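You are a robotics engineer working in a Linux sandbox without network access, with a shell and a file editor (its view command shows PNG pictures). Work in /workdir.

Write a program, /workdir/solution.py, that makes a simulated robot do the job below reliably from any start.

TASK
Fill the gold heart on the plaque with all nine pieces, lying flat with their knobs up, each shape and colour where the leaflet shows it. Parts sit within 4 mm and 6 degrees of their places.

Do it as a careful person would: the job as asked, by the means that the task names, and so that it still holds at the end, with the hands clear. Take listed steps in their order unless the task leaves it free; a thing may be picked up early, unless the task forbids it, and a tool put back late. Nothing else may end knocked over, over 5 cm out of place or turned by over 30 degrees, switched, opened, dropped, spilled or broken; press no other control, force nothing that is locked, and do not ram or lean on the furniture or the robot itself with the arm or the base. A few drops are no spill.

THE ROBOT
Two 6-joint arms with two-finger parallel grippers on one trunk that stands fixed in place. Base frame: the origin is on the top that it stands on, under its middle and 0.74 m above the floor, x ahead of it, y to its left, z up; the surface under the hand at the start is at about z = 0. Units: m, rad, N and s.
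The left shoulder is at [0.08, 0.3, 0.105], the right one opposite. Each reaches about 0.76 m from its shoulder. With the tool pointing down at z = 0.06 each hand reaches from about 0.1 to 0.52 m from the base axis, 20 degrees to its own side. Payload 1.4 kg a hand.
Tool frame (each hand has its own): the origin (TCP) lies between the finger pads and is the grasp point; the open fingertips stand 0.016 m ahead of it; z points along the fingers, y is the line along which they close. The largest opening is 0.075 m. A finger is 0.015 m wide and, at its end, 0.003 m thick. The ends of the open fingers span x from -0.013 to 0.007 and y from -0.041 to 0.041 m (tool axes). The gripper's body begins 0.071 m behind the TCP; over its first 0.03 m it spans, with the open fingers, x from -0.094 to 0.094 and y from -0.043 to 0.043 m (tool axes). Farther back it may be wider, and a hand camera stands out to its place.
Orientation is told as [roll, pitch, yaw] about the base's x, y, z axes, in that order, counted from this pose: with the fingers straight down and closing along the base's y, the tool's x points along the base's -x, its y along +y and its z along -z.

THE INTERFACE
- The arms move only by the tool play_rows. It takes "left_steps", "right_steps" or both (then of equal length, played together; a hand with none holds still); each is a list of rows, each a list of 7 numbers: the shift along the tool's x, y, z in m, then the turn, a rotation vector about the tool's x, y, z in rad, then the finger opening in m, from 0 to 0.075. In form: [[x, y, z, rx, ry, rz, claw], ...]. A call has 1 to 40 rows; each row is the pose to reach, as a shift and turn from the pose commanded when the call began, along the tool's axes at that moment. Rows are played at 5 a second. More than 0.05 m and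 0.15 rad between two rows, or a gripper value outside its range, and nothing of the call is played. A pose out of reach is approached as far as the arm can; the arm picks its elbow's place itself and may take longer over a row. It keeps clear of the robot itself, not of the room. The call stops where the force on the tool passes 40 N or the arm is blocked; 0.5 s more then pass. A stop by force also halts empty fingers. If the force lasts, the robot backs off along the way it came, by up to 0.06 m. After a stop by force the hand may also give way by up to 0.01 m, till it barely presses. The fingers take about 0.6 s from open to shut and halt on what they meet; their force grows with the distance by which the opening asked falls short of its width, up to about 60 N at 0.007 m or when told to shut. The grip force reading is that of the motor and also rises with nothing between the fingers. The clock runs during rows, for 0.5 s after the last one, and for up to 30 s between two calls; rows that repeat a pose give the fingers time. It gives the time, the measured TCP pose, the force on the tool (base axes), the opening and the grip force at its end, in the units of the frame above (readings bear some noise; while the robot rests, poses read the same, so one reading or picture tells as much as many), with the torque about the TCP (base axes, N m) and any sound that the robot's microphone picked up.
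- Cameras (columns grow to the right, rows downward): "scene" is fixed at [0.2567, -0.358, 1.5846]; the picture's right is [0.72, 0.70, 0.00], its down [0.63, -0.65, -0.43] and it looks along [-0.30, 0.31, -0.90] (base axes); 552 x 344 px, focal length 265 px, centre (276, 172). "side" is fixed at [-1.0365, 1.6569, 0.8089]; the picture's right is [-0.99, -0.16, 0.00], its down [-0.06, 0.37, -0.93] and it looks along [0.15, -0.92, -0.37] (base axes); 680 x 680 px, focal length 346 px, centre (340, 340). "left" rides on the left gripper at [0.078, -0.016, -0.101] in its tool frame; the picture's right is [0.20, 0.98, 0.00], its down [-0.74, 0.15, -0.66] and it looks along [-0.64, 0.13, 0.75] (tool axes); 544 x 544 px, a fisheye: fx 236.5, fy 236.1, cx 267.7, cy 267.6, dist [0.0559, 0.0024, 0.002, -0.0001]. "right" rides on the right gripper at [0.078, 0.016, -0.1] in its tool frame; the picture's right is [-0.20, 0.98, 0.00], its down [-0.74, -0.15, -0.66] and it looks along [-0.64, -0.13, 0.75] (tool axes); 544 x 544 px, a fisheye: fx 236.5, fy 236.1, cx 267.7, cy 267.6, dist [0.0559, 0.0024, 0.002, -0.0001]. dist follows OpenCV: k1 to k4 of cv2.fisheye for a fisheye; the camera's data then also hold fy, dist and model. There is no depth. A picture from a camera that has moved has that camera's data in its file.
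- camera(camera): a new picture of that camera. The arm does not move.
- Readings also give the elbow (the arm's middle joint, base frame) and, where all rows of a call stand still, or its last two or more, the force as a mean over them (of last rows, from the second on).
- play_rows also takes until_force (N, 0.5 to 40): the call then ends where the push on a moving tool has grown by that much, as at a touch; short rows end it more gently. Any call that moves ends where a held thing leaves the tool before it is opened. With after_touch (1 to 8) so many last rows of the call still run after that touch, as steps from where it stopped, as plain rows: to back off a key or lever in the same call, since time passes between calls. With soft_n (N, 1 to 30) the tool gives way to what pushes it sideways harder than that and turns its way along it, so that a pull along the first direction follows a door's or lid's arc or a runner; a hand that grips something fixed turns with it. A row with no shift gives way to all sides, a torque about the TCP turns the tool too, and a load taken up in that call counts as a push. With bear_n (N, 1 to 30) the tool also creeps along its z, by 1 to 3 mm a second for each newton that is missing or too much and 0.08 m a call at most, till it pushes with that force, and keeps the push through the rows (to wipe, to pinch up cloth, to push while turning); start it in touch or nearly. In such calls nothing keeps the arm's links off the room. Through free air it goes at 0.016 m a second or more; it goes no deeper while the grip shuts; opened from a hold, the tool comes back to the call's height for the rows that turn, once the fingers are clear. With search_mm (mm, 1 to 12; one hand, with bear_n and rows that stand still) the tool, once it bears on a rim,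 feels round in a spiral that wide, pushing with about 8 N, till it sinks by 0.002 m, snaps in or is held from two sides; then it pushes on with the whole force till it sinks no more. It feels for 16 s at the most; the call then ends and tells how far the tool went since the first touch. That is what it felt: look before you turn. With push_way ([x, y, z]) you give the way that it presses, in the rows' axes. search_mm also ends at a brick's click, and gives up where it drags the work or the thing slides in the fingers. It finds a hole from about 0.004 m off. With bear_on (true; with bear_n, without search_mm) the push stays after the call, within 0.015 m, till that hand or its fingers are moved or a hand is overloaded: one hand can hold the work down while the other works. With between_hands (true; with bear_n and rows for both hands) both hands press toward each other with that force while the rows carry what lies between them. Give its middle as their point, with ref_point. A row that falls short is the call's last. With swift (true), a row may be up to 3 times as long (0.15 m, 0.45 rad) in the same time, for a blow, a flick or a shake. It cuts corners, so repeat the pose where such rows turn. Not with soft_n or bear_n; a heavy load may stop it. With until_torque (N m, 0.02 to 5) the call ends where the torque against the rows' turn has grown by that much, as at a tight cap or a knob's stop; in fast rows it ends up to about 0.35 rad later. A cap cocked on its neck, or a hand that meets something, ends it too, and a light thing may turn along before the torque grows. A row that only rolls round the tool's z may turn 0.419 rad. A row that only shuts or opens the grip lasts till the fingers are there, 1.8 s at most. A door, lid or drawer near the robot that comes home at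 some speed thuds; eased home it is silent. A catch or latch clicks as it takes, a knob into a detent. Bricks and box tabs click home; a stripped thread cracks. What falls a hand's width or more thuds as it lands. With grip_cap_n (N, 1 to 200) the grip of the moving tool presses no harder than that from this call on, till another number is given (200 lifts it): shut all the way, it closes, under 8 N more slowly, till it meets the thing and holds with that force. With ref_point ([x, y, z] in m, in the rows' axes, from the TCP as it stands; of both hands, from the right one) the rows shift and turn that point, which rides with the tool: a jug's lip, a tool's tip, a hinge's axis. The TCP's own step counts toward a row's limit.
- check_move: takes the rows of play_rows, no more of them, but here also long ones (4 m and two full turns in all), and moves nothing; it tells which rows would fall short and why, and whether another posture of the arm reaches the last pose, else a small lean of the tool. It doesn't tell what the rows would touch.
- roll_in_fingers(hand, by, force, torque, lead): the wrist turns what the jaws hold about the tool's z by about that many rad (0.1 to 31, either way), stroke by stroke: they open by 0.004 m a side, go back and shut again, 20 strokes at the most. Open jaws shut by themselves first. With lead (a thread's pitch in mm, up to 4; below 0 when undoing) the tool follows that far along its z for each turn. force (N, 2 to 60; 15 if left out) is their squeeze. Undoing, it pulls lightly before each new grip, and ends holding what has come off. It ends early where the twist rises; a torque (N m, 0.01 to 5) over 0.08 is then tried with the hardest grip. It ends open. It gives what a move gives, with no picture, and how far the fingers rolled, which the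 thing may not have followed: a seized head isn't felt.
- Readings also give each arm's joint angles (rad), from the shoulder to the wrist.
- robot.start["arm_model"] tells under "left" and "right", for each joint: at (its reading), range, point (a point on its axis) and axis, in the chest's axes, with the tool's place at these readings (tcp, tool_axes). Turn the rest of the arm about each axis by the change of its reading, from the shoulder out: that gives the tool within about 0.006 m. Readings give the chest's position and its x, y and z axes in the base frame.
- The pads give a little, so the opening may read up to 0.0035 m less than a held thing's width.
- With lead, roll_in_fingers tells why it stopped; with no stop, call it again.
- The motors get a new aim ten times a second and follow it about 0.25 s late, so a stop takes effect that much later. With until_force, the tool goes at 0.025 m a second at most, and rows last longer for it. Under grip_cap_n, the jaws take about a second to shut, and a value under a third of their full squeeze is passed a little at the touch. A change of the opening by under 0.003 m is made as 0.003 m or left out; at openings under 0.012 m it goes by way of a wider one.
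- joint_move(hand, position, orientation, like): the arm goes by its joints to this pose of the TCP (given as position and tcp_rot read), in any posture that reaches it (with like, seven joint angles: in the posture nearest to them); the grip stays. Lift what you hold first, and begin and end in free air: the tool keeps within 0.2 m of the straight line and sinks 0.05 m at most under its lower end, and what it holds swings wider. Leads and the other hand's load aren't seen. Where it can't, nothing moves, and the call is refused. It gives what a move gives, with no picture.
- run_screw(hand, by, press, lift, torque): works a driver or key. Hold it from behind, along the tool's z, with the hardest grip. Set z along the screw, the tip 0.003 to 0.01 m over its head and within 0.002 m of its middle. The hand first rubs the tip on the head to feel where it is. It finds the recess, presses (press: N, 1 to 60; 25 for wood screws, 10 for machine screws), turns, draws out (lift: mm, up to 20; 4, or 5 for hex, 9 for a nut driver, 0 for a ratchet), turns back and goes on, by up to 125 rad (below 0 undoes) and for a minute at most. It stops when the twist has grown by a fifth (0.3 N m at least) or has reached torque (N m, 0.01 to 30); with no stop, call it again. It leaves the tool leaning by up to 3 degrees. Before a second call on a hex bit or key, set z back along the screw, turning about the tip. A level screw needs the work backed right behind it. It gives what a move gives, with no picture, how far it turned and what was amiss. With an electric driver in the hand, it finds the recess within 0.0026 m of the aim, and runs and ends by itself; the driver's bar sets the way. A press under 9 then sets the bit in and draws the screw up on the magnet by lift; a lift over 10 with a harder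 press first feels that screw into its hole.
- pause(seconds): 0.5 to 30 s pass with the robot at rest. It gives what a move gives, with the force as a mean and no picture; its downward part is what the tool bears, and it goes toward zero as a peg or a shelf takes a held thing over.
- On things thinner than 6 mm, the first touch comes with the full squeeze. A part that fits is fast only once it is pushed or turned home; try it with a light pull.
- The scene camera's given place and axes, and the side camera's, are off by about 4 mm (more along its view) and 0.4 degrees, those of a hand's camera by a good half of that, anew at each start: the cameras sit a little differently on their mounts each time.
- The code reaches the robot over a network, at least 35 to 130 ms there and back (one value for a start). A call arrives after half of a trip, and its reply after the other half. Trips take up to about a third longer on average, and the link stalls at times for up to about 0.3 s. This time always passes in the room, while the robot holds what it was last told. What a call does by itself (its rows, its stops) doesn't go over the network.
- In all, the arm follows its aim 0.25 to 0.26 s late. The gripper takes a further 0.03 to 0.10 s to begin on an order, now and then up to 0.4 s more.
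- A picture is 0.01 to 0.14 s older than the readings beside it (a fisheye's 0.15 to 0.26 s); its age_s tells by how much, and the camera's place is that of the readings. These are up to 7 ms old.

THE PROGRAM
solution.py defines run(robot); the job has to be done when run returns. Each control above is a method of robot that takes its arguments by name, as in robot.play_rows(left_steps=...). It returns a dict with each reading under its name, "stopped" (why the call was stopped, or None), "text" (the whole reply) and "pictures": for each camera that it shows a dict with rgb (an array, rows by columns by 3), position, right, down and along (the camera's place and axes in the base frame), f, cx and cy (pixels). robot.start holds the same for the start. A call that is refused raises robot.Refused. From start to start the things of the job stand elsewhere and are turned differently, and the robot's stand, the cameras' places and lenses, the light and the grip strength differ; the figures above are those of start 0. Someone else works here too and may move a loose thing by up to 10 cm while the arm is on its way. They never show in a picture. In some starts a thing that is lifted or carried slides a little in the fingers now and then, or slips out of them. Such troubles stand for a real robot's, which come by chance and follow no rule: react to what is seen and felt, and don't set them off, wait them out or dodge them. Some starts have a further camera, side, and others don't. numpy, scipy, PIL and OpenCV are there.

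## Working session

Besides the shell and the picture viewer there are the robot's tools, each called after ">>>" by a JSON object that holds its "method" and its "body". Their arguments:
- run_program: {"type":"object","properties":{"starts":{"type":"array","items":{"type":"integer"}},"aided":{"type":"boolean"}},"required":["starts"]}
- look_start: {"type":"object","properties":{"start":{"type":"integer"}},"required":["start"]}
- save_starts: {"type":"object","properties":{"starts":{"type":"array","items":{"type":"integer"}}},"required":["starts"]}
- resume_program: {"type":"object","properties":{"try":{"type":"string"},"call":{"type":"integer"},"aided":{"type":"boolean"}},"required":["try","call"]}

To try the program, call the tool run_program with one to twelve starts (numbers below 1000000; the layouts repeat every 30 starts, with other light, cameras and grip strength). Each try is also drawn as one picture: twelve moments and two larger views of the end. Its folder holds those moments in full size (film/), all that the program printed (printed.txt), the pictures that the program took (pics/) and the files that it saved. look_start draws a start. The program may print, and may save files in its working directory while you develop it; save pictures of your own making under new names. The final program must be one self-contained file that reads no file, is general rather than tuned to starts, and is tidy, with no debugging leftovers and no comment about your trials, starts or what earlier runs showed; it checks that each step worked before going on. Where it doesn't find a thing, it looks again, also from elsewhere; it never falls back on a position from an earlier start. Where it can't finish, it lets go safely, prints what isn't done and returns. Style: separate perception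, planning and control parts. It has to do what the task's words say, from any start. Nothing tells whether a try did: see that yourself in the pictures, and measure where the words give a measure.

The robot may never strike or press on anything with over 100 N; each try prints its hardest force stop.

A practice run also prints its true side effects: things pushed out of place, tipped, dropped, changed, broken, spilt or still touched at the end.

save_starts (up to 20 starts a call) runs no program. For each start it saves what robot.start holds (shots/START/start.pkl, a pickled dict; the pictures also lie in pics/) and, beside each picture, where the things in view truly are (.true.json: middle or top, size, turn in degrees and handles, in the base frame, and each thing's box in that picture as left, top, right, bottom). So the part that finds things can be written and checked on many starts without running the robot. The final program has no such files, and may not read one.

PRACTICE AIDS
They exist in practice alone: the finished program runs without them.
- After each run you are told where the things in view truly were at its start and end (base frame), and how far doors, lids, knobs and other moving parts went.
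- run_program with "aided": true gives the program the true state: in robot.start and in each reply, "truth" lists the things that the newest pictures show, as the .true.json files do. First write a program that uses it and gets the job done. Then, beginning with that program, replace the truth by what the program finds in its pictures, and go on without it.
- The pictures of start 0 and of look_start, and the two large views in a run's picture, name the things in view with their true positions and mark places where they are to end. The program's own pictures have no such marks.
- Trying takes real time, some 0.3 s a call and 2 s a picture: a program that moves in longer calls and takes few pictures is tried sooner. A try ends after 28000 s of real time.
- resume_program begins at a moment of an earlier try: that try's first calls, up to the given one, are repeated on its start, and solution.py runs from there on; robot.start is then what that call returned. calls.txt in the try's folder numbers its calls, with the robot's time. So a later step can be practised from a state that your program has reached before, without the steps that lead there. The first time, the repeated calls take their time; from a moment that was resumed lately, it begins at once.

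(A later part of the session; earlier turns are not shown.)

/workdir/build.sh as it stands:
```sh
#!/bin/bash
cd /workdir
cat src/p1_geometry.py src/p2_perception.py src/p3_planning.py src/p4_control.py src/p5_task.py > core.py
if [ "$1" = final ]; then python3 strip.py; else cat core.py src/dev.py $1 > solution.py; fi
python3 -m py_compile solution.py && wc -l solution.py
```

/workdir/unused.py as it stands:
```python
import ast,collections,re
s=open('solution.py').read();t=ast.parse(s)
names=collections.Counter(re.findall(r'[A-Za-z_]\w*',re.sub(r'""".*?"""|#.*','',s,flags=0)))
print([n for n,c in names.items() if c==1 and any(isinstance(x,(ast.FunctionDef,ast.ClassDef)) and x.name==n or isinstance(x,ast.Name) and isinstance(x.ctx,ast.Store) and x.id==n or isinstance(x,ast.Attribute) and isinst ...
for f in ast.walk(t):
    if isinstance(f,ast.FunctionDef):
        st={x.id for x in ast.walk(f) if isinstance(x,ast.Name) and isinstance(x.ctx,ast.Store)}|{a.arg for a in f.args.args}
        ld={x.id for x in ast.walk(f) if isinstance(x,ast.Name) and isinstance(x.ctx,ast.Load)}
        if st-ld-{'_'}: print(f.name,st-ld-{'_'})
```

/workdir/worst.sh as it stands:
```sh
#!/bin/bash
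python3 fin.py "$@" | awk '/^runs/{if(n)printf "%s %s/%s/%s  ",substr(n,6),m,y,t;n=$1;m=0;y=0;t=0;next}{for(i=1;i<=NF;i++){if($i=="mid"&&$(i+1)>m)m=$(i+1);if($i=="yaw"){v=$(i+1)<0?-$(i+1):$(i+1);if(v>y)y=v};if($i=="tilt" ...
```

```bash
cd /workdir && ./worst.sh 032; python3 fin.py 032_start172; ./build.sh final; awk 'length>120' solution.py; python3 unused.py; grep -n -E "note|tell|truth|open\(|pickle" solution.py; python3 -m pyflakes solution.py 2>&1 | head; cp solution.py solution_v13_final.py; sed -n 1,400p solution.py
```

```text
032_start167 2.5/1.0/0  032_start168 1.9/1.0/0  032_start169 2.2/1.0/0  032_start170 2.3/1/0  032_start171 2.3/1/0  032_start172 2.3/0/0
runs/032_start172
   teal square            [-0.  -0.9  0. ] |0.9| mid 0.9 yaw 0.0 tilt 0
   orange long piece      [-0.9 -1.7  0. ] |1.9| mid 1.9 yaw 0.0 tilt 0
   purple slanted piece   [-0.  -1.9  0. ] |1.9| mid 1.9 yaw 0.0 tilt 0
   yellow triangle        [ 0.8 -1.9  0. ] |2.1| mid 2.1 yaw 0.0 tilt 0
   pink quarter           [ 0.  -0.8  0. ] |0.8| mid 0.8 yaw 0.0 tilt 0
   red quarter            [-0.1 -1.9  0. ] |1.9| mid 1.9 yaw 0.0 tilt 0
   blue quarter           [-1.  -1.8  0. ] |2.1| mid 2.1 yaw 0.0 tilt 0
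   pink wedge             [-2. -1.  0.] |2.3| mid 2.3 yaw 0.0 tilt 0
   green wedge            [-0.8  1.   0. ] |1.3| mid 1.3 yaw 0.0 tilt 0
1794 solution.py
[]
see_held {'self'}
let_go {'self'}
python3.13: No module named pyflakes
"""Fills the gold heart on the plaque with its nine pieces.

The hand cameras find the plaque and the pieces by colour and fit their outlines. A planner picks
an arm and a grasp on the knob, with a stop on the mat where one hand can't do the whole move. Each
piece is lined up over its place by sight, lowered, nudged into its corner and checked. A piece that
was moved or has fallen is searched for, and laid flat again if it has tumbled.
Poses are 4 x 4 matrices; units are m and rad.
"""
from collections import namedtuple
from contextlib import suppress
from copy import copy
from itertools import cycle, product

import cv2
import numpy as np
from scipy.optimize import least_squares
from scipy.spatial.transform import Rotation

# ======================================================================================
# Geometry
# ======================================================================================

Y, Z = np.eye(3)[1:]
TOOL_DOWN = np.diag([-1.0, 1.0, -1.0, 1.0])


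def norm(vectors):
    return np.linalg.norm(vectors, axis=-1)


def pose(rotation, position):
    result = np.eye(4)
    result[:3, :3], result[:3, 3] = rotation, position
    return result


def shift(x, y, z):
    """A translation, or an array of them."""
    offset = np.stack(np.broadcast_arrays(x, y, z), -1)
    result = np.tile(np.eye(4), offset.shape[:-1] + (1, 1))
    result[..., :3, 3] = offset
    return result


def turn(axis, angle):
    """A rotation about axis 0, 1 or 2, or an array of them."""
    result = np.tile(np.eye(4), np.shape(angle) + (1, 1))
    i, j = (axis + 1) % 3, (axis + 2) % 3
    result[..., i, i] = result[..., j, j] = np.cos(angle)
    result[..., j, i], result[..., i, j] = np.sin(angle), -np.sin(angle)
    return result


def planar(x, y, z, yaw):
    return shift(x, y, z) @ turn(2, yaw)


def inv(transform):
    return np.linalg.inv(transform)


def apply(transform, points):
    return points @ np.swapaxes(transform[..., :3, :3], -1, -2) + transform[..., None, :3, 3]


def twist(vector):
    """A shift and a rotation vector as a pose, or an array of them."""
    result = shift(*np.transpose(vector)[:3])
    result[..., :3, :3] = Rotation.from_rotvec(vector[..., 3:]).as_matrix()
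    return result


def untwist(transform):
    return np.r_[transform[:3, 3], Rotation.from_matrix(transform[:3, :3]).as_rotvec()]


def yaw_of(transform):
    t = transform
    return np.arctan2(t[..., 1, 0] - t[..., 0, 1], t[..., 0, 0] + t[..., 1, 1])


def tilt_of(transform):
    return np.arccos(np.clip(transform[..., 2, 2], -1, 1))


def levelled(transform, z):
    return planar(transform[0, 3], transform[1, 3], z, yaw_of(transform))


def at_height(points, z):
    return np.c_[points, np.full(len(points), z)]


def line(start, end, step):
    """Points along a side of a counter-clockwise outline, with their outward normals."""
    start, span = np.asarray(start), np.subtract(end, start)
    t = np.linspace(0, 1, int(norm(span) / step) + 2)[:, None]
    return start + t * span, np.tile(np.array([span[1], -span[0]]) / norm(span), (len(t), 1))


def arc(centre, radius, start, end, step):
    t = np.linspace(start, end, int(radius * (end - start) / step) + 2)
    normals = np.c_[np.cos(t), np.sin(t)]
    return centre + radius * normals, normals


def joined(parts):
    return tuple(np.concatenate(column) for column in zip(*parts))


def cornerless(sides):
    return joined([(points[1:-1], normals[1:-1]) for points, normals in sides])


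# ======================================================================================
# Models of the things
# ======================================================================================

LOBE = 0.048                    # radius of the heart's lobes
UNIT = LOBE / np.sqrt(2)        # grid on which the leaflet's corners lie
HEART_TIP = np.array([0.0, -0.075])
RIM_INNER, RIM_OUTER = 0.0005, 0.0116
PLAQUE_HALF, PLAQUE_THICKNESS = 0.105, 0.013
RIM = 0.007                     # height of the rim
PLATE, BEVEL = 0.008, 0.001     # thickness of a piece, and how much of it is bevelled below
INSET = 0.0003                  # play round each piece
KNOB_RADIUS, KNOB_TOP = 0.006, 0.024
MAT_TOP, MAT_HALF = 0.009, np.array([0.17, 0.38])
FLOOR = MAT_TOP + PLAQUE_THICKNESS
LEAFLET_GAP, LEAFLET_LEAN = 0.012, 0.5
SIDE_ROOM = 0.19                # beside the mat, as far as the hands may go

# Each colour from glare to shade, as log ratios (red / green, blue / green) with the mat taken as grey.
COLOURS = {name: np.reshape(ends, (2, 2)) for name, ends in {
    'mat': (0.01, -0.01, -0.01, 0.01), 'white': (0.07, -0.09, 0.15, -0.20), 'wood': (0.20, -0.28, 0.28, -0.40),
    'gold': (0.15, -0.68, 0.30, -0.80), 'yellow': (0.08, -0.82, 0.30, -1.04), 'orange': (0.48, -0.67, 0.65, -0.74),
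    'red': (1.04, 0.00, 0.93, -0.10), 'pink': (0.38, 0.09, 0.55, 0.09), 'purple': (0.42, 0.53, 0.36, 0.47),
    'blue': (-0.28, 0.43, -0.22, 0.34), 'teal': (-0.65, -0.03, -0.53, -0.04), 'green': (-0.43, -0.58, -0.37, -0.60),
}.items()}

# Cross-sections of a finger in the tool frame: z, front x, back x, and y of its inner and outer face.
FINGER = np.array([
    (0.0158, 0.006, -0.0051, 0.0, 0.0027), (0.002, 0.006, -0.0177, 0.0, 0.0051),
    (-0.011, 0.006, -0.0294, 0.0009, 0.0075), (-0.030, 0.006, -0.047, 0.002, 0.0154),
    (-0.052, 0.006, -0.062, 0.0034, 0.0249), (-0.064, 0.006, -0.075, 0.0034, 0.026),
])
OPEN = 0.075

Edges = namedtuple('Edges', 'points normals drop colour')
# A frame on a corner with x pointing out of it, and how far it has to draw back for each mm of play at its sides.
Corner = namedtuple('Corner', 'frame mitre')


def level_edges(outline, z, drop, colour):
    """The upper edges of walls that are `drop` high."""
    points, normals = outline
    return Edges(at_height(points, z), at_height(normals, 0), np.full(len(points), drop),
                 np.tile(COLOURS[colour], (len(points), 1, 1)))


KNOB_EDGES = level_edges(arc(0, KNOB_RADIUS, 0.2, 2 * np.pi, 0.0015),
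                         KNOB_TOP - BEVEL, KNOB_TOP - BEVEL - PLATE, 'wood')
KNOB = np.concatenate([at_height(KNOB_EDGES.points[::2, :2], z) for z in (PLATE, KNOB_TOP)])
KNOB_CORE = (KNOB[::2] + (PLATE + KNOB_TOP) / 2 * Z) / 2


def heart_sides(offset, step):
    radius = LOBE + offset
    centre = HEART_TIP + (UNIT, 3 * UNIT)
    tip = HEART_TIP - (0, offset * np.sqrt(2))
    flank = centre + radius * np.array([1, -1]) / np.sqrt(2)
    cusp = np.arccos(-UNIT / radius)
    return [line(tip, flank, step), arc(centre, radius, -np.pi / 4, cusp, step),
            arc(centre * (-1, 1), radius, np.pi - cusp, 1.25 * np.pi, step), line(flank * (-1, 1), tip, step)]


class Plaque:
    """Its frame lies on the floor of the heart, with y from the tip toward the lobes."""

    name, colour, symmetry = 'plaque', 'gold', 1

    def __init__(self):
        corners = PLAQUE_HALF * np.array([(-1, -1), (1, -1), (1, 1), (-1, 1)])
        square = cornerless([line(a, b, 0.006) for a, b in zip(corners, np.roll(corners, -1, 0))])
        inner, normals = cornerless(heart_sides(RIM_INNER, 0.003))
        self.edges = Edges(*joined([
            level_edges((inner, -normals), RIM, RIM, 'gold'),
            level_edges(cornerless(heart_sides(RIM_OUTER, 0.003)), RIM, RIM, 'gold'),
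            level_edges(square, 0, PLAQUE_THICKNESS, 'white')]))
        self.inside, around = (cornerless(heart_sides(o, 0.004))[0] for o in (0.006, 0.02))
        self.outside = np.r_[around, cornerless(heart_sides(-0.012, 0.008))[0]]
        self.radius = norm(self.outside).max()
        block = np.array(list(product((-0.006, 0.006), (-0.006, 0.006), (0, RIM))))
        self.rim_blocks = at_height(self.inside, 0)[:, None] + block

    @staticmethod
    def depth(points):
        """How far points lie inside the rim; too much near the cusp between the lobes."""
        folded = np.stack([np.abs(points[..., 0]), points[..., 1]], -1) - HEART_TIP - (UNIT, 3 * UNIT)
        from_flank = (folded[..., 0] - folded[..., 1]) / np.sqrt(2)
        return LOBE + RIM_INNER - np.where(folded.sum(-1) > 0, norm(folded), from_flank)


class Piece:
    """Its frame lies under the knob on the bottom face, parallel to the plaque's when in place.

    Its corner `first` points into a nook that is there before it, and is aimed `push` beyond that nook.
    """

    def __init__(self, name, corners=None, sector=None, symmetry=1, first=0, push=0.004):
        self.name, self.colour, self.symmetry, self.push = name, name.split()[0], symmetry, push
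        sides = self._sides(corners, sector)
        sides = sides[first:] + sides[:first]
        ring = np.concatenate([points for points, _ in sides])
        following = np.roll(ring, -1, 0)
        cross = ring[:, 0] * following[:, 1] - ring[:, 1] * following[:, 0]
        centroid = (ring + following).T @ cross / (3 * cross.sum())
        self.area, self.slot = cross.sum() / 2, shift(*centroid, 0)
        points, normals = cornerless(sides)
        points = points - centroid - INSET * normals
        self.edges = level_edges((points, normals), PLATE, PLATE - BEVEL, self.colour)
        self.inside, self.outside = points - 0.003 * normals, points + 0.004 * normals
        self.normals, self.offsets = normals, (points * normals).sum(1)
        self.corners = [self._corner(a, b, centroid) for a, b in zip(sides[-1:] + sides, sides)]
        self.outline = np.r_[points, [corner.frame[:2, 3] for corner in self.corners]]
        self.radius = norm(self.outline).max()
        self.body = np.r_[at_height(self.outline, 0), at_height(self.outline, PLATE)]
        self.skin = self._skin()

    @staticmethod
    def _sides(corners, sector, step=0.002):
        if corners:
            corners = HEART_TIP + UNIT * np.array(corners)
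            return [line(a, b, step) for a, b in zip(corners, np.roll(corners, -1, 0))]
        centre = HEART_TIP + UNIT * np.array(sector[0])
        bow = arc(centre, LOBE, *np.radians(sector[1:]), step)
        return [line(centre, bow[0][0], step), bow, line(bow[0][-1], centre, step)]

    @staticmethod
    def _corner(before, after, origin):
        mitre = np.linalg.solve([before[1][-1], after[1][0]], [1, 1])
        return Corner(planar(*(after[0][0] - origin - INSET * mitre), 0, np.arctan2(mitre[1], mitre[0])), norm(mitre))

    def _skin(self):
        """Points all over the plate, each with its normal times its share of the area."""
        face = np.array(list(product(np.arange(-0.07, 0.07, 0.005), repeat=2)))
        face = face[self.distance(face) < -0.0005]
        areas = np.tile(self.area / len(face) * Z, (len(face), 1))
        wall = self.edges.points[::2] - PLATE / 2 * Z, self.edges.normals[::2] * PLATE * 0.004
        return joined([(at_height(face, PLATE), areas), (at_height(face, 0), -areas), wall])

    def distance(self, points):
        """How far points of the piece's plane lie outside its outline."""
        return (points[..., :2] @ self.normals.T - self.offsets).max(-1)

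    def reach(self, way):
        """How far it is from the knob's axis to the outline in that direction."""
        return 1 / (self.normals @ (np.cos(way), np.sin(way)) / self.offsets).max()

    def stood(self, way, angle):
        """Its pose on level ground, turned over its side in that direction by that angle."""
        turned = turn(1, angle) @ turn(2, -way)
        return shift(0, 0, -apply(turned, self.body)[:, 2].min()) @ turned


PLAQUE = Plaque()
# The leaflet's design in the leaflet's order. Pushed hard, the triangle would wedge its neighbours apart.
PIECES = [
    Piece('teal square', corners=[(0, 0), (1, 1), (0, 2), (-1, 1)], symmetry=4),
    Piece('orange long piece', corners=[(1, 1), (2, 2), (0, 4), (0, 2)]),
    Piece('purple slanted piece', corners=[(0, 2), (0, 4), (-1, 3), (-1, 1)], symmetry=2),
    Piece('yellow triangle', corners=[(-1, 1), (-1, 3), (-2, 2)], push=0.001),
    Piece('pink quarter', sector=((-1, 3), 135, 225), first=2, push=0.0025),
    Piece('red quarter', sector=((-1, 3), 45, 135), push=0.003),
    Piece('blue quarter', sector=((1, 3), -45, 45), first=1),
    Piece('pink wedge', sector=((1, 3), 90, 135), first=2),
    Piece('green wedge', sector=((1, 3), 45, 90)),
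]


def finger_corners(opening, side):
    """The four corners of each cross-section of the finger on the side +1 or -1, in the tool frame."""
    z, front, back = FINGER[:, :3].T
    inner, outer = side * (opening / 2 + FINGER[:, 3:].T)
    return np.stack([np.c_[x, y, z] for x, y in ((front, inner), (front, outer), (back, outer), (back, inner))], 1)


def hand_points(opening):
    """Points on the fingers' lower parts and on the hand's body, in the tool frame."""
    corners = np.concatenate([finger_corners(opening, side)[:4] for side in (-1, 1)])
    backs = (corners[:, 1] + corners[:, 2]) / 2
    slants = np.concatenate([np.linspace(c[0, 2], c[2, 2], 7) for c in (corners[:4], corners[4:])])
    edges = ((-0.094, -0.071, 9), (0.094, -0.085, 9), (-0.094, -0.13, 3), (0.1, -0.13, 3))
    body = [(x, y, z) for x, z, count in edges for y in np.linspace(-0.045, 0.045, count)]
    return np.r_[corners.reshape(-1, 3), backs, slants, body]


def in_place(piece, placed):
    """Whether a piece, posed in the plaque's frame, lies flat in its place."""
    error = inv(piece.slot) @ turned_like(piece, placed, piece.slot)
    flat = apply(error, piece.body)[:, 2].max() < PLATE + RIM / 2
    return flat and norm(error[:2, 3]) < 0.0037 and abs(yaw_of(error)) < 0.09


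def turned_like(piece, placed, model):
    """Of the poses that look the same for this piece, the one nearest to the model."""
    period = 2 * np.pi / piece.symmetry
    return placed @ turn(2, period * np.round(yaw_of(inv(placed) @ model) / period))


class Scene:
    """What is known of the things on the table."""

    def __init__(self):
        self.mat = None         # its middle
        self.plaque = None
        self.loose = {}         # piece: pose in the base frame
        self.seated = {}        # piece: pose in the plaque's frame
        self.last_seen = {}     # piece that is neither: pose in the base frame

    def forget(self, piece):
        if piece in self.seated:
            self.last_seen[piece] = self.plaque @ self.seated.pop(piece)
        elif piece in self.loose:
            self.last_seen[piece] = self.loose.pop(piece)

    def others(self, piece):
        """The poses of the other pieces in the base frame."""
        poses = {**self.loose, **{other: self.plaque @ placed for other, placed in self.seated.items()}}
        return {other: placed for other, placed in poses.items() if other is not piece}

    def clear_walls(self, piece, placed):
        """For each edge point of a piece posed in the plaque's frame, whether no rim or neighbour hides its wall."""
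        before = apply(placed, piece.edges.points + 0.003 * piece.edges.normals - PLATE * Z)
        depth = PLAQUE.depth(before)
        blocked = (depth < 0.003) & (depth > -RIM_OUTER - 0.003)
        for other, theirs in self.seated.items():
            if other is not piece:
                blocked |= other.distance(apply(inv(theirs), before)) < 0.003
        return ~blocked | (before[:, 2] > RIM - BEVEL)

    def leaflet_gap(self, points):
        """The leaflet leans back from just behind the mat."""
        if self.mat is None:
            return np.ones(points.shape[:-1])
        ahead = self.mat[0] + MAT_HALF[0] + LEAFLET_GAP - points[..., 0]
        gap = ahead * np.cos(LEAFLET_LEAN) + points[..., 2] * np.sin(LEAFLET_LEAN)
        return np.maximum(gap, np.abs(points[..., 1] - self.mat[1]) - 0.3)

    def room_gap(self, points):
        """For each set of points, how near it comes to the leaflet or to the ends of the bench."""
        beside = np.abs(points[..., 1] - (0 if self.mat is None else self.mat[1])) - MAT_HALF[1]
        return np.minimum(self.leaflet_gap(points), SIDE_ROOM - beside).min(-1)

    def plaque_gap(self, points):
        local = apply(inv(self.plaque), points)
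        return np.maximum(np.abs(local[..., :2]).max(-1) - PLAQUE_HALF, local[..., 2] - RIM)

    def clearance(self, points, piece):
        """For each set of points, how near it comes to what is under it and to the knobs of the other pieces."""
        ground = MAT_TOP * (np.abs(points[..., :2] - self.mat) < MAT_HALF).all(-1)
        gap = np.minimum(self.plaque_gap(points), points[..., 2] - ground).min(-1) + 0.004
        for placed in self.others(piece).values():
            if norm(points[..., 0, :2] - placed[:2, 3]).min() < 0.16:
                local = apply(inv(placed), points)
                knob = np.maximum(np.hypot(local[..., 0], local[..., 1]) - KNOB_RADIUS, local[..., 2] - KNOB_TOP)
                gap = np.minimum(gap, knob.min(-1))
        return gap

    def in_the_way(self, piece):
        """A loose piece that reaches into this one's place, or None."""
        place = inv(self.plaque @ piece.slot)
        return next((other for other, placed in self.loose.items()
                     if other is not piece and piece.distance(apply(place @ placed, other.body)).min() < -0.003), None)

    def free_spots(self, piece):
        """Places on the mat where the piece can lie, turned any way."""
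        axes = [np.linspace(-half + 0.035, half - 0.035, int(half / 0.014)) for half in MAT_HALF]
        spots = at_height(self.mat + np.stack(np.meshgrid(*axes), -1).reshape(-1, 2), MAT_TOP)
        gap = np.minimum(self.plaque_gap(spots), self.leaflet_gap(spots))
        for other, placed in self.others(piece).items():
            gap = np.minimum(gap, other.distance(apply(inv(placed), spots)))
        return spots[gap > piece.radius + 0.012]


# ======================================================================================
# Perception
# ======================================================================================

Fit = namedtuple('Fit', 'pose quality seen')
Marks = namedtuple('Marks', 'view points pixels normals weights counted')
AGAINST_SHADE = 0.25
NEARLY_LEVEL, ON_ITS_SIDE = 0.06, 1.0
WORKSPACE = np.array([(0.05, -0.62), (0.64, 0.66)])
AHEAD = WORKSPACE.mean(0)
LOOSELY = (0.02, 0.02, 0.012, 0.08, 0.08, 0.3)
LEVEL = (0.02, 0.02, 0.012, 0.012, 0.012, 0.3)
CLOSELY = (0.004, 0.004, 0.004, 0.04, 0.04, 0.06)
HELD_FAST = (0.002, 0.0004, 0.001, 0.006, 0.015, 0.05)
HELD_LOOSELY = (0.005, 0.0004, 0.005, 0.006, 0.2, 0.2)
```

```bash
cd /workdir && sed -n 386,930p solution.py
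```

```text
# ======================================================================================
# Perception
# ======================================================================================

Fit = namedtuple('Fit', 'pose quality seen')
Marks = namedtuple('Marks', 'view points pixels normals weights counted')
AGAINST_SHADE = 0.25
NEARLY_LEVEL, ON_ITS_SIDE = 0.06, 1.0
WORKSPACE = np.array([(0.05, -0.62), (0.64, 0.66)])
AHEAD = WORKSPACE.mean(0)
LOOSELY = (0.02, 0.02, 0.012, 0.08, 0.08, 0.3)
LEVEL = (0.02, 0.02, 0.012, 0.012, 0.012, 0.3)
CLOSELY = (0.004, 0.004, 0.004, 0.04, 0.04, 0.06)
HELD_FAST = (0.002, 0.0004, 0.001, 0.006, 0.015, 0.05)
HELD_LOOSELY = (0.005, 0.0004, 0.005, 0.006, 0.2, 0.2)


def chroma(pixels):
    logs = np.log(np.maximum(pixels, 0) + 0.09)
    return logs[..., ::2] - logs[..., 1:2]


def off_colour(ratios, colour):
    """How far these log ratios lie from a colour's range."""
    offset, span = ratios - colour[..., 0, :], colour[..., 1, :] - colour[..., 0, :]
    along = np.clip((offset * span).sum(-1) / (span * span).sum(-1), 0, 1)
    return norm(offset - along[..., None] * span)


def mat_colour(picture):
    """The colour of the mat, which is the bluest of the pale things under the hand."""
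    pixels = picture['rgb'][30:230, 110:440].reshape(-1, 3).astype(np.float32)
    ratios = chroma(pixels)
    pale = (np.abs(ratios - (-0.05, 0.02)) < 0.2).all(1) & (pixels.max(1) < 250) & (pixels.min(1) > 80)
    if pale.sum() < 1500:
        return None
    blueness = ratios[pale, 1] - ratios[pale, 0]
    return np.median(pixels[pale][blueness > np.percentile(blueness, 90) - 0.1], 0)


class View:
    """A picture of a hand camera, balanced on the mat's colour, with the hand itself masked."""

    def __init__(self, picture, grey, tool, mount, opening):
        self.image = (picture['rgb'] / grey).astype(np.float32)
        self.chroma = chroma(cv2.GaussianBlur(self.image, (0, 0), 1.0))
        self.focal, self.centre = np.array([picture['f'], picture['fy']]), np.array([picture['cx'], picture['cy']])
        self.distortion = np.r_[picture['dist'][::-1], 1.0]
        self.tool, self.opening, self.camera = tool, opening, tool @ mount
        self.to_camera = inv(self.camera)
        self.hidden = np.ones(self.image.shape[:2], np.uint8)
        rows, columns = self.hidden.shape
        cv2.circle(self.hidden[3:-3, 3:-3], (columns // 2 - 3, rows // 2 - 3), int(0.505 * rows), 0, -1)
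        fingers = [finger_corners(opening, side) for side in (-1, 1)]
        parts = [np.r_[a, b] for sections in fingers for a, b in zip(sections, sections[1:])]
        body = np.array(list(product((-0.09, 0.012), (-0.052, 0.052), (-0.06, -0.16))))
        self.hidden = self.hiding(apply(tool, points) for points in parts + [body]).hidden
        self._likeness = {}

    def hiding(self, bodies):
        """The same view with these convex bodies masked too."""
        view = copy(self)
        view.hidden = self.hidden.copy()
        for points in bodies:
            hull = cv2.convexHull(np.round(self.project(points)).astype(np.int32))
            cv2.fillConvexPoly(view.hidden, hull, 1)
            cv2.polylines(view.hidden, [hull], True, 1, 3)
        return view

    def relative_to(self, frame):
        """The same view for points that are given in that frame."""
        view = copy(self)
        view.camera, view.to_camera = inv(frame) @ self.camera, self.to_camera @ frame
        return view

    def project(self, points):
        local = points @ self.to_camera[:3, :3].T + self.to_camera[:3, 3]
        radius = np.maximum(np.hypot(local[..., 0], local[..., 1]), 1e-9)
        angle = np.minimum(np.arctan2(radius, local[..., 2]), 1.6)
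        scale = angle * np.polyval(self.distortion, angle ** 2) / radius
        return local[..., :2] * scale[..., None] * self.focal + self.centre

    def ray(self, pixel):
        offset = (pixel - self.centre) / self.focal
        radius = angle = max(norm(offset), 1e-9)
        for _ in range(8):
            angle = radius / np.polyval(self.distortion, angle ** 2)
        return self.camera[:3, :3] @ np.r_[offset * np.sin(angle) / radius, np.cos(angle)]

    @staticmethod
    def sample(image, pixels, outside=0):
        pixels = pixels.astype(np.float32)
        flat = pixels.ndim == 2
        pixels = pixels[None] if flat else pixels
        values = cv2.remap(image, pixels[..., 0], pixels[..., 1], cv2.INTER_LINEAR, borderValue=outside)
        return values[0] if flat else values

    def likeness(self, colour):
        """Per pixel, from -0.5 to 0.5, how much it has that colour; 0 where it is masked."""
        if colour not in self._likeness:
            width = 0.11 if colour == 'mat' else 0.19
            value = 1 / (1 + (off_colour(self.chroma, COLOURS[colour]) / width) ** 6) - 0.5
            self._likeness[colour] = value.astype(np.float32)
        return self._likeness[colour] * (1 - self.hidden)

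    def shows(self, points):
        """For each point, whether it is not masked."""
        return self.sample(self.hidden, self.project(points), 1) == 0

    def across(self, points, tangents, outward):
        """Pixels of edge points, with the unit vectors that cross the edge outward in the picture."""
        pixels = self.project(points)
        along = self.project(points + 1e-4 * tangents) - pixels
        normals = along[:, ::-1] * (1, -1) / np.maximum(norm(along), 1e-12)[:, None]
        flipped = ((self.project(points + 1e-4 * outward) - pixels) * normals).sum(1) < 0
        return pixels, np.where(flipped[:, None], -normals, normals)

    def profiles(self, pixels, normals, steps):
        """Lines across an edge: their pixels, the colours before and after each step, and the change at it."""
        grid = pixels[:, None] + steps[:, None] * normals[:, None]
        along = (normals[:, ::-1] * (1, -1))[:, None]
        colours = sum(self.sample(self.image, grid + k * along) for k in (-1.2, 0, 1.2)) / 3
        change = colours[:, 7:-5] - colours[:, 5:-7] + 0.7 * (colours[:, 8:-4] - colours[:, 4:-8])
        return grid, colours[:, 1:-11], colours[:, 11:-1], change


def best_peaks(strength, merit, steps):
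    """For each profile, the place and merit of its best peak of strength."""
    peak = np.zeros(strength.shape, bool)
    peak[:, 1:-1] = (strength[:, 1:-1] >= strength[:, :-2]) & (strength[:, 1:-1] > strength[:, 2:])
    merit = merit * peak
    rows, best = np.arange(len(merit)), np.clip(merit.argmax(1), 1, len(steps) - 2)
    before, top, after = (strength[rows, best + k] for k in (-1, 0, 1))
    nudge = 0.25 * (before - after) / np.minimum(before - 2 * top + after, -1e-6)
    return steps[best] + np.clip(nudge, -0.25, 0.25), merit[rows, best]


def trace(view, edges, placed, reach, clear, creases=True):
    """Looks for each edge point within `reach` pixels of where the pose puts it.

    Where a wall stands `clear` of other things, the outline is taken from the change of hue, which
    shading doesn't disturb, and the wall's upper edge is a second mark. Elsewhere that edge is the only one.
    """
    rotation, feet = placed[:3, :3], edges.points - edges.drop[:, None] * Z
    tops, normals = view.across(apply(placed, edges.points), np.cross(Z, edges.normals) @ rotation.T,
                                edges.normals @ rotation.T)
    wall = ((view.project(apply(placed, feet)) - tops) * normals).sum(1)
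    clear = np.broadcast_to(clear, wall.shape)
    index = np.r_[np.arange(len(wall)), np.flatnonzero(clear & (wall > max(3, reach)) & creases)]
    first, wall, clear, normals = np.arange(len(index)) < len(wall), wall[index], clear[index], normals[index]
    points = np.where((first & clear & (wall > 0))[:, None], feet[index], edges.points[index])
    pixels, steps = view.project(apply(placed, points)), np.arange(-reach - 3, reach + 3.01, 0.5)
    grid, inner, outer, change = view.profiles(pixels, normals, steps)
    free = view.sample(view.hidden, grid, 1) == 0
    alike, beyond = np.exp(-0.5 * (off_colour(chroma(np.array([inner, outer])), edges.colour[index, None]) / 0.12) ** 2)
    own = (inner * alike[..., None] ** 4).sum(1, keepdims=True) + 1e-9
    whole, hue = norm(change), norm(np.cross(change, own)) / norm(own)
    by_hue = first & clear & (wall > -0.5) & (wall < reach + 2)
    strength = np.where(by_hue[:, None], 1.6 * hue, whole)
    contrast = strength / (norm(inner) + 0.3)
    merit = np.minimum(contrast, 0.25) * (contrast > 0.05) * free[:, 6:-6] * free[:, 2:-10]
    merit *= alike * np.exp(-0.5 * (steps[6:-6] / reach) ** 2)
    merit *= 1 - 0.9 * beyond * (first & clear)[:, None]
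    into_shade = np.where((wall[:, None] < 1.5) | (change.sum(2) < 0), 1, AGAINST_SHADE)
    merit *= np.where(clear[:, None], first[:, None] | (hue < 0.25 * whole), into_shade)
    offsets, merit = best_peaks(strength, merit, steps[6:-6])
    weights = (merit > 0.015) * np.where(~first | ~clear & (wall > 0.2) & (wall < 2.5), 0.3, 1.0)
    middle = len(steps) // 2
    return Marks(view, points, pixels + offsets[:, None] * normals, normals, weights,
                 first & free[:, middle] & free[:, middle - 4])


def misses_of(traces, placed):
    return np.concatenate([((marks.view.project(apply(placed, marks.points)) - marks.pixels) * marks.normals).sum(-1)
                           for marks in traces], -1)


def align(traces, placed, prior, spread, noise, frame=np.eye(4)):
    """Moves a pose till its points lie on the marks. `spread` is the prior's doubt along the axes of a frame on it."""
    stiffness, back = 1 / np.square(spread), inv(frame)
    nudges = frame @ np.array([np.eye(4)] + [twist(1e-5 * e) for e in np.eye(6)]) @ back
    weights = np.concatenate([marks.weights for marks in traces])
    for step in range(4):
        misses = misses_of(traces, placed @ nudges)
        slope = (misses[1:] - misses[0]) / 1e-5
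        scale = max(0.5, noise / (3 + step))
        weighted = slope * weights / (1 + (misses[0] / scale) ** 2) ** 2 / scale ** 2
        pull = weighted @ misses[0] + stiffness * untwist(back @ inv(prior) @ placed @ frame)
        placed = placed @ frame @ twist(-np.linalg.solve(weighted @ slope.T + np.diag(stiffness), pull)) @ back
    return placed


def hit_counts(traces, placed, tolerance=0.8):
    """How many of the marks that should show lie on the model, and how many should show."""
    weights, counted = joined([(marks.weights, marks.counted) for marks in traces])
    return ((np.abs(misses_of(traces, placed)) < tolerance) & (weights > 0) & counted).sum(), max(counted.sum(), 1)


def refine(views, piece, guess, spread, reaches, clear=True, frame=np.eye(4)):
    """Fits a piece to the pictures, given a guess that is `spread` uncertain."""
    placed = guess
    for reach in reaches:
        plates = [trace(view.hiding([apply(placed, KNOB)]), piece.edges, placed, reach, clear) for view in views]
        knobs = [trace(view, KNOB_EDGES, placed, reach, True, False) for view in views]
        placed = align(plates + knobs, placed, guess, spread, reach, frame)
    hits, shown = hit_counts(plates, placed, 0.8 if np.all(clear) else 1.2)
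    return Fit(placed, hits / shown, hits / len(piece.edges.points) / len(views))


def match(view, thing, plane, reach, step, yaws):
    """The score and pose of the best match of the thing's colour patch within `reach` on a plane."""
    inner = int(thing.radius / step) + 4
    outer = inner + int(reach / step)
    axis = np.arange(-outer, outer + 1) * step
    grid = np.stack(np.broadcast_arrays(axis, axis[:, None], 0.7 * PLATE), -1)
    top = view.sample(view.likeness(thing.colour), view.project(grid @ plane[:3, :3].T + plane[:3, 3]))
    best = (-1.0, plane)
    for yaw in yaws:
        kernel = np.zeros((2 * inner + 1,) * 2, np.float32)
        for points, sign in ((thing.inside, 1), (thing.outside, -1)):
            cells = np.round(points @ turn(2, yaw)[:2, :2].T / step).astype(int) + inner
            np.add.at(kernel, (cells[:, 1], cells[:, 0]), sign / len(points))
        _, score, _, cell = cv2.minMaxLoc(cv2.matchTemplate(top, kernel, cv2.TM_CCORR))
        if score > best[0]:
            best = (score, plane @ planar(*((np.array(cell) + inner - outer) * step), 0, yaw))
    return best


def all_yaws(thing, step=0.13):
    period = 2 * np.pi / thing.symmetry
    return np.linspace(0, period, int(period / step), endpoint=False)


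def plaque_edges(placed_pieces):
    """The plaque's edges, less the stretches of the rim that pieces (posed in its frame) lie against."""
    keep = np.ones(len(PLAQUE.edges.points), bool)
    for piece, placed in placed_pieces.items():
        keep &= piece.distance(apply(inv(placed), PLAQUE.edges.points)) > 0.006
    return Edges(*(column[keep] for column in PLAQUE.edges))


def find_plaque(view, expected, contents):
    """The plaque's pose: near where it is expected, else anywhere in the picture."""
    def searches():
        if expected is not None:
            yield expected
            yield match(view, PLAQUE, expected, 0.03, 0.002, (-0.08, 0, 0.08))[1]
        yield match(view, PLAQUE, shift(*AHEAD, FLOOR), 0.36, 0.004, all_yaws(PLAQUE, 0.1))[1]

    edges = plaque_edges(contents)
    for guess in searches():
        placed, masked = guess, view.hiding(apply(guess @ content, KNOB) for content in contents.values())
        for reach in (12, 8, 5, 3, 2):
            traces = [trace(masked, edges, placed, reach, False)]
            placed = align(traces, placed, guess, LOOSELY, reach)
        hits, shown = hit_counts(traces, placed)
        if hits > max(0.6 * shown, 0.25 * len(edges.points)) and tilt_of(placed) < 0.2:
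            return placed
    return None


def knob_shows(view, piece, placed):
    """Whether bare wood, not the piece's colour or the mat, shows where the knob's top should be."""
    top = apply(placed, KNOB[KNOB[:, 2] > PLATE] * (0.55, 0.55, 1))
    free = view.shows(top)
    if free.sum() < 4:
        return True
    seen = view.sample(view.chroma, view.project(top))[free]
    wood = off_colour(seen, COLOURS['wood'])
    return ((wood < off_colour(seen, COLOURS[piece.colour])) & (wood < 0.3)).mean() > 0.6


def knob_hits(view, placed):
    """The share of the knob's outline that shows where the pose puts it."""
    hits, shown = hit_counts([trace(view, KNOB_EDGES, placed, 2, True, False)], placed)
    return hits / shown


def above_table(view, piece, placed):
    """A measured pose, drawn toward the camera if it reaches into the table."""
    sight = view.camera[:3, 3] - placed[:3, 3]
    return shift(*sight / sight[2] * max(-apply(placed, piece.body)[:, 2].min(), 0)) @ placed


def patch_agreement(view, piece, placed):
    """From -1 to 1, how well the piece's colour fills its outline in the picture and ends there."""
    view = view.hiding([apply(placed, KNOB)])
    inside = at_height(np.r_[piece.inside, 0.6 * piece.inside], PLATE)
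    groups = [apply(placed, points) for points in (inside, *(at_height(piece.outside, z) for z in (0, PLATE)))]
    filled, low, high = (view.sample(view.likeness(piece.colour), view.project(points)) > 0 for points in groups)
    within, around = view.shows(groups[0]), view.shows(groups[1]) & view.shows(groups[2])
    return filled[within].mean() - (low & high)[around].mean() if within.any() and around.any() else -1.0


def patches(view, piece, plaque):
    """Places where patches of the piece's colour and of about its size lie, with the height of what is under them."""
    count, _, stats, centres = cv2.connectedComponentsWithStats((view.likeness(piece.colour) > 0).astype(np.uint8))
    for area, centre in zip(stats[1:count, cv2.CC_STAT_AREA], centres[1:count]):
        ray = view.ray(centre)
        if area < 40 or ray[2] > -0.45:
            continue
        for height in (FLOOR + PLATE / 2, MAT_TOP):
            distance = (height + PLATE - view.camera[2, 3]) / ray[2]
            point = view.camera[:3, 3] + distance * ray
            if plaque is not None and np.abs(apply(inv(plaque), point[None])[0, :2]).max() < PLAQUE_HALF:
                break
        share = area * (distance / view.focal[0]) ** 2 / -ray[2] / piece.area
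        if 0.25 < share < 4 and (WORKSPACE[0] < point[:2]).all() and (point[:2] < WORKSPACE[1]).all():
            yield shift(point[0], point[1], height)


def refit(view, scene, piece, guess, spread, reaches):
    """Fits a piece that lies among the things of the scene."""
    if scene.plaque is None or scene.plaque_gap(guess[None, :3, 3])[0] > 0.02:
        return refine([view], piece, guess, spread, reaches)
    on_plaque = inv(scene.plaque) @ guess
    clear = scene.clear_walls(piece, levelled(on_plaque, 0) if on_plaque[2, 3] < RIM else on_plaque)
    knobs = [apply(scene.plaque @ placed, KNOB) for other, placed in scene.seated.items() if other is not piece]
    return refine([view.hiding(knobs)], piece, guess, spread, reaches, clear)


def find_piece(view, scene, piece, expected=None):
    """The fit of a piece that lies knob up, level or leaning: where expected, else anywhere in the picture."""
    def fits(guesses, share, spread=LOOSELY):
        rough = [refit(view, scene, piece, guess, spread, (7, 5, 3)) for guess in guesses]
        fine = [refit(view, scene, piece, fit.pose, spread, (3, 2)) for fit in rough if fit.quality > 0.4]
        fine = [fit._replace(quality=fit.quality * patch_agreement(masked, piece, fit.pose)) for fit in fine]
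        return [fit for fit in fine if fit.quality > least_quality(fit.pose) and fit.seen > share
                and -0.012 < fit.pose[2, 3] < 0.05 and knob_shows(view, piece, fit.pose)]

    def least_quality(placed):
        return 0.9 if any(norm(theirs[:2, 3] - placed[:2, 3]) < (0.02 if other in scene.seated else 0.035)
                          for other, theirs in namesakes.items()) else 0.62

    def leaning(spot):
        planes = [spot @ turn(2, way) @ turn(0, lean) @ turn(2, -way) for lean in (0.25, 0.5, 0.8)
                  for way in np.arange(8) * np.pi / 4]
        matches = sorted((match(masked, piece, plane, 0.02, 0.002, all_yaws(piece)) for plane in planes),
                         key=lambda m: -m[0])
        return [placed for _, placed in matches[:6]]

    def near(guess, share):
        return fits([levelled(guess, guess[2, 3])], share, LEVEL) + fits([guess], share)

    namesakes = {other: theirs for other, theirs in scene.others(piece).items() if other.colour == piece.colour}
    masked = view.hiding(apply(theirs, other.body) for other, theirs in namesakes.items() if other in scene.seated)
    found = near(expected, 0.4) if expected is not None else []
    if not any(fit.quality > 0.85 and knob_hits(view, fit.pose) > 0.6 for fit in found):
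        for spot in patches(masked, piece, scene.plaque):
            score, guess = match(masked, piece, spot, 0.025, 0.0015, all_yaws(piece))
            if score > 0.35:
                level = near(guess, 0.55)
                found += level if any(fit.quality > 0.85 for fit in level) else level + fits(leaning(spot), 0.62)
    best = max(found, key=lambda fit: fit.quality + 0.3 * knob_hits(view, fit.pose) - 0.35 * tilt_of(fit.pose),
               default=None)
    return best and best._replace(pose=above_table(view, piece, best.pose))


def coverage(views, piece, poses):
    """For each pose, how much of the piece shows in its own colours less how much doesn't; and how much could."""
    (points, areas), score, most = piece.skin, 0, 1e-9
    for view in views:
        own, wood = view.likeness(piece.colour), view.likeness('wood')
        eye = apply(inv(poses), view.camera[None, :3, 3])
        facing = np.maximum(((eye - points) * areas).sum(-1), 0) / norm(eye - points)
        plate = facing * view.sample(own, view.project(apply(poses, points)))
        sight, in_front, pixels = eye - KNOB_CORE, eye[..., 2] > PLATE, view.project(apply(poses, KNOB_CORE))
        on_plate = piece.distance(KNOB_CORE + sight * (PLATE - KNOB_CORE[:, 2:]) / sight[..., 2:]) < 0
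        knob = view.sample(wood, pixels) * (in_front | ~on_plate) - view.sample(own, pixels) * (in_front & on_plate)
        score += plate.sum(-1) + 2 * KNOB_RADIUS * (KNOB_TOP - PLATE) * knob.mean(-1)
        most += np.abs(plate).sum(-1)
    return score, most


def find_tumbled(views, scene, piece, near):
    """The fit of a piece that lies in any way near that point, from views of it from several sides; or None."""
    lookalikes = [apply(theirs, other.body) for other, theirs in scene.others(piece).items()
                  if other.colour == piece.colour]
    lookalikes += list(apply(scene.plaque, PLAQUE.rim_blocks)) if piece.colour == 'yellow' else []
    views = [view.hiding(lookalikes) for view in views]
    across = np.arange(-0.05, 0.05, 0.002)
    grid = np.stack(np.meshgrid(near[0] + across, near[1] + across, np.arange(0, 0.07, 0.002)), -1)
    grid = grid.reshape(len(across), -1, 3)
    votes = sum(view.sample(view.likeness(piece.colour), view.project(grid)) for view in views)
    if votes.max() < 0.6:
        return None
    random = np.random.default_rng(0)
    poses = twist(np.c_[np.zeros((3000, 3)), Rotation.random(3000, random).as_rotvec()])
    poses = shift(*np.median(grid[votes > 0.8 * votes.max()], 0)) @ poses @ shift(0, 0, -PLATE / 2)
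    poses = poses[np.argsort(-coverage(views, piece, poses)[0])]
    for count, size in zip(np.geomspace(40, 3, 14).astype(int), np.geomspace(1, 0.12, 14)):
        steps = np.r_[np.zeros((1, 6)), size * random.normal(0, np.repeat((0.004, 0.15), 3), (1000 // count, 6))]
        trials = poses[:count, None] @ twist(steps)
        scores = coverage(views, piece, trials.reshape(-1, 4, 4))[0].reshape(count, -1)
        poses = trials[np.arange(count), scores.argmax(1)][np.argsort(-scores.max(1))]
    scores, most = coverage(views, piece, poses[0] @ np.array([np.eye(4), np.diag([1.4, 1.4, 1.4, 1])]))
    fit = Fit(poses[0], (scores[0] - scores[1]) / most[0], 2 * scores[0] / piece.area / len(views))
    middle = apply(fit.pose, PLATE / 2 * Z[None])
    possible = middle[0, 2] > 0 and scene.plaque_gap(middle)[0] > -0.01 and scene.leaflet_gap(middle)[0] > 0
    return fit if possible and fit.quality > 0.55 and fit.seen > 0.25 else None


def between_pads(grip):
    """The nearest grip that has the knob flat between the pads, and in it a frame on the knob with y along theirs."""
    axis = grip[:3, 2] * (1, 0, 1) / np.hypot(grip[0, 2], grip[2, 2])
    frame = pose(np.c_[np.cross(Y, axis), Y, axis], apply(grip, 0.7 * KNOB_TOP * Z[None])[0] * (1, 0, 1))
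    local = shift(0, 0, 0.7 * KNOB_TOP) @ turn(2, yaw_of(inv(grip) @ frame))
    return frame @ inv(local), local


def find_held(view, piece, grip):
    """The fit of the piece that hangs in the fingers, or None. Of like fits, the one nearest to that grip wins."""
    grip, frame = between_pads(grip)
    expected, yaws = view.tool @ grip, np.arange(-5, 6) * 0.1

    def guesses():
        yield expected, HELD_FAST
        matched = match(view, piece, expected, 0.003, 0.0015, yaws)[1]
        yield expected @ turn(2, yaw_of(inv(expected) @ matched)), HELD_FAST
        for pitch in (0, -0.25, 0.25, -0.5, 0.5):
            matched = match(view, piece, expected @ frame @ turn(1, pitch) @ inv(frame), 0.012, 0.0015, yaws)[1]
            yield view.tool @ between_pads(inv(view.tool) @ matched)[0], HELD_LOOSELY

    best, best_merit = None, 0.0
    for guess, spread in guesses():
        fit = refine([view], piece, guess, spread, (6, 4, 3, 2, 2), frame=between_pads(inv(view.tool) @ guess)[1])
        change = inv(expected @ frame) @ fit.pose @ frame
        merit = fit.quality + 0.3 * knob_hits(view, fit.pose) - 0.7 * tilt_of(change) - 30 * norm(change[:3, 3])
        if fit.seen > 0.3 and fit.quality > 0.65 and merit > best_merit:
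            best, best_merit = fit, merit
        if best and best.quality > 0.88 and spread is HELD_FAST:
            break
    return best


def outline_shift(view, piece, before, after):
    """By how many pixels the outline that shows lies elsewhere for the second pose."""
    marks = trace(view, piece.edges, before, 2, True, False)
    change = misses_of([marks], after) - misses_of([marks], before)
    return norm(change[marks.counted]) / np.sqrt(max(marks.counted.sum(), 1))


def in_plain_view(view, piece, placed):
    sight = placed[:3, 3] - view.camera[:3, 3]
    near_and_steep = norm(sight) < 0.3 and sight[2] < -0.6 * norm(sight)
    return near_and_steep and view.shows(apply(placed, piece.body * 1.2)).mean() > 0.95


def at_rest(placed):
    """A measured pose, set level if it is nearly so."""
    return levelled(placed, placed[2, 3]) if tilt_of(placed) <= NEARLY_LEVEL else placed


def find_mat(views):
    """The middle of the mat, which lies square to the robot, or None."""
    step = 0.004
    xs, ys = np.arange(0.0, 0.72, step), np.arange(-0.66, 0.72, step)
    grid = np.stack(np.broadcast_arrays(xs, ys[:, None], MAT_TOP), -1)
    top = np.zeros(grid.shape[:2], np.float32)
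    for view in views:
        steep = norm(grid[..., :2] - view.camera[:2, 3]) < 1.8 * view.camera[2, 3]
        top += steep * view.sample(view.likeness('mat'), view.project(grid))
    size = np.round(2 * MAT_HALF[::-1] / step).astype(int)
    scores = cv2.matchTemplate(np.sign(top) + 0.3, np.ones(size, np.float32), cv2.TM_CCORR)
    _, score, _, cell = cv2.minMaxLoc(scores)
    return np.array([xs[cell[0]], ys[cell[1]]]) + MAT_HALF - step / 2 if score > 0.3 * size.prod() else None


def find_fingers(view):
    """How far the open fingers stand from where the view's mount puts them, in the tool frame."""
    points, tangents, outward = [], [], []
    t = np.linspace(0.15, 0.85, 6)[:, None]
    for side in (-1, 1):
        corners = finger_corners(view.opening, side)
        runs = [(corners[k, c], corners[k + 1, c], way * side * Y) for k in range(3) for c, way in ((1, 1), (3, -1))]
        for start, end, way in runs + [(0.7 * corners[0, 0] + 0.3 * corners[0, 1], corners[0, 1], Z)]:
            points.append(start + t * (end - start))
            tangents += [(end - start) / norm(end - start)] * len(t)
            outward += [way] * len(t)
    points, rotation, placed = np.concatenate(points), view.tool[:3, :3], view.tool
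    for reach in (12, 8, 5, 3, 2):
        pixels, normals = view.across(apply(placed, points), tangents @ rotation.T, outward @ rotation.T)
        steps = np.arange(-reach - 3, reach + 3.01, 0.5)
        _, inner, _, change = view.profiles(pixels, normals, steps)
        strength = change.sum(2)
        merit = strength * (inner.mean(2) < 0.65) * (off_colour(chroma(inner), COLOURS['white']) < 0.3)
        offsets, merit = best_peaks(strength, merit, steps[6:-6])
        marks = Marks(view, points, pixels + offsets[:, None] * normals, normals, merit > 0.15, merit > -np.inf)
        placed = align([marks], placed, view.tool, (0.004,) * 3 + (1e-4,) * 3, reach)
    hits, shown = hit_counts([marks], placed)
    return untwist(inv(view.tool) @ placed)[:3] if hits > 0.55 * shown else None


def update_plaque(scene, view):
    """Gives the plaque's pose as this view has it, or None."""
    plaque = find_plaque(view, scene.plaque, scene.seated)
    if plaque is not None:
        scene.plaque = levelled(plaque, FLOOR)
    return plaque


def update_loose(scene, view, pieces):
    """Notes the pieces that show, and forgets those that are no longer where they were."""
    for piece in pieces:
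        if piece not in scene.seated:
            known = piece in scene.loose
            near = known and in_plain_view(view, piece, scene.loose[piece])
            fit = find_piece(view, scene, piece, scene.loose[piece] if near else None)
            if fit and (near or not known or fit.quality > 0.85 and in_plain_view(view, piece, fit.pose)):
                scene.loose[piece] = at_rest(fit.pose)
            elif near:
                scene.forget(piece)


def update_tumbled(scene, views, piece):
    """Notes it if the patch in these views that is most like the piece shows it on its side or knob down."""
    spots = []
    for spot in (spot[:3, 3] for view in views for spot in patches(view, piece, scene.plaque)):
        if all(norm(spot - other) > 0.03 for other in spots):
            spots.append(spot)
    fits = []
    for spot in spots:
        showing = [view for view in views if view.shows(spot[None])[0]]
        showing.sort(key=lambda view: norm(view.camera[:3, 3] - spot))
        fits.append(len(showing) > 1 and find_tumbled(showing[:4], scene, piece, spot))
    best = max(filter(None, fits), key=lambda fit: fit.seen, default=None)
    if best and (tilt_of(best.pose) > ON_ITS_SIDE or piece not in scene.loose):
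        scene.loose[piece] = best.pose


def measure_in_heart(views, scene, piece):
    """The fit of a seated piece in several views, all relative to the plaque."""
    knobs = [apply(placed, KNOB) for other, placed in scene.seated.items() if other is not piece]
    views, placed = [view.hiding(knobs) for view in views], scene.seated[piece]
    clear = scene.clear_walls(piece, placed)
    fits = [refine(views, piece, placed, LOOSELY, reaches, clear) for reaches in ((4, 3, 2, 2), (9, 7, 5, 3, 2, 2))]
    return max(fits, key=lambda fit: fit.seen)


# ======================================================================================
# Planning
# ======================================================================================

Transfer = namedtuple('Transfer', 'side grasp spot cost')
Turning = namedtuple('Turning', 'entry grasp spot')
```

```bash
cd /workdir && diff solution_v12_final.py solution.py | sed -n '/def look_beside/,$p' | grep '^>' | cut -c3- ; cat meas.py; cmp solution.py solution_v13_final.py && echo final-in-place
```

```text
    def look_beside(self, arm, target, offset):
        """A near view of the target from that side, or None."""
        outward = target[:2] - arm.kinematics.base
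        aside = turn(2, np.arctan2(outward[1], outward[0]))[:3, :2] @ offset
        shot = self.look_at(arm, target + aside, 0.0, NEAR_LOOK)
        return shot and arm.view(shot)

        if scene.plaque is None and all(update_plaque(scene, view) is None for view in self.sweep(None)):
            raise Setback('the plaque was not found')
    def sweep(self, last):
        """Yields views of the whole table, the first three of them of the place of that pose."""
        middle = np.r_[AHEAD if self.scene.mat is None else self.scene.mat, MAT_TOP]
            for arm in self.nearest_arms(target):
                shot = self.look_at(arm, target, heading, FAR_LOOK)
                if shot:
                    yield arm.view(shot)
                    break

    def search(self, piece):
        """Finds a piece, starting where it was last. One that doesn't show level may have tumbled."""
        scene, views = self.scene, []
        for view in self.sweep(scene.last_seen.get(piece)):
            views.append(view)
            update_plaque(scene, view)
            if piece in scene.loose and tilt_of(scene.loose[piece]) <= NEARLY_LEVEL:
            if piece in scene.loose and len(views) > 2:
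                break
        update_tumbled(scene, views, piece)
        if piece not in scene.loose:
            raise Setback(f'the {piece.name} was not found')
        for arm, offset in product(arms, AROUND):
            view = self.look_beside(arm, scene.plaque[:3, 3], offset)
        """Pinches a tumbled piece by its raised part, and lets it sink on its bottom on the mat."""
            views = [view for offset in AROUND if (view := self.look_beside(arm, target, offset))]
            fit = len(views) > 1 and find_tumbled(views, scene, piece, target)
        tilt = tilt_of(scene.loose[piece])
        plan = tilt <= ON_ITS_SIDE and plan_transfer(self.arms, scene, piece, self.tried[piece], obstacle is not None)
        if not plan and tilt > STEEP:
        if not plan:
import sys,fin,numpy as np
N=['heart plaque','teal square piece','orange long piece','purple slanted piece','yellow triangle piece','red quarter piece','pink quarter piece','blue quarter piece','green wedge piece','pink wedge piece']
for l in sys.stdin:
    if not l.strip(): continue
    k,*v=l.replace(';',' ').split();v=np.array(v,float).reshape(10,3)
    e=fin.errors({n:dict(centre=[x/1e3,y/1e3,0.034],yaw=a) for n,(x,y,a) in zip(N,v)})
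    w=max(e,key=lambda n:np.linalg.norm(e[n][3]))
    print(k,'middle %.1f mm (%s)'%(np.linalg.norm(e[w][3]),w),'knob %.1f mm'%max(np.linalg.norm(x[0][:2]) for x in e.values()),'turn %.0f'%max(abs(x[1]) for x in e.values()))
final-in-place
```

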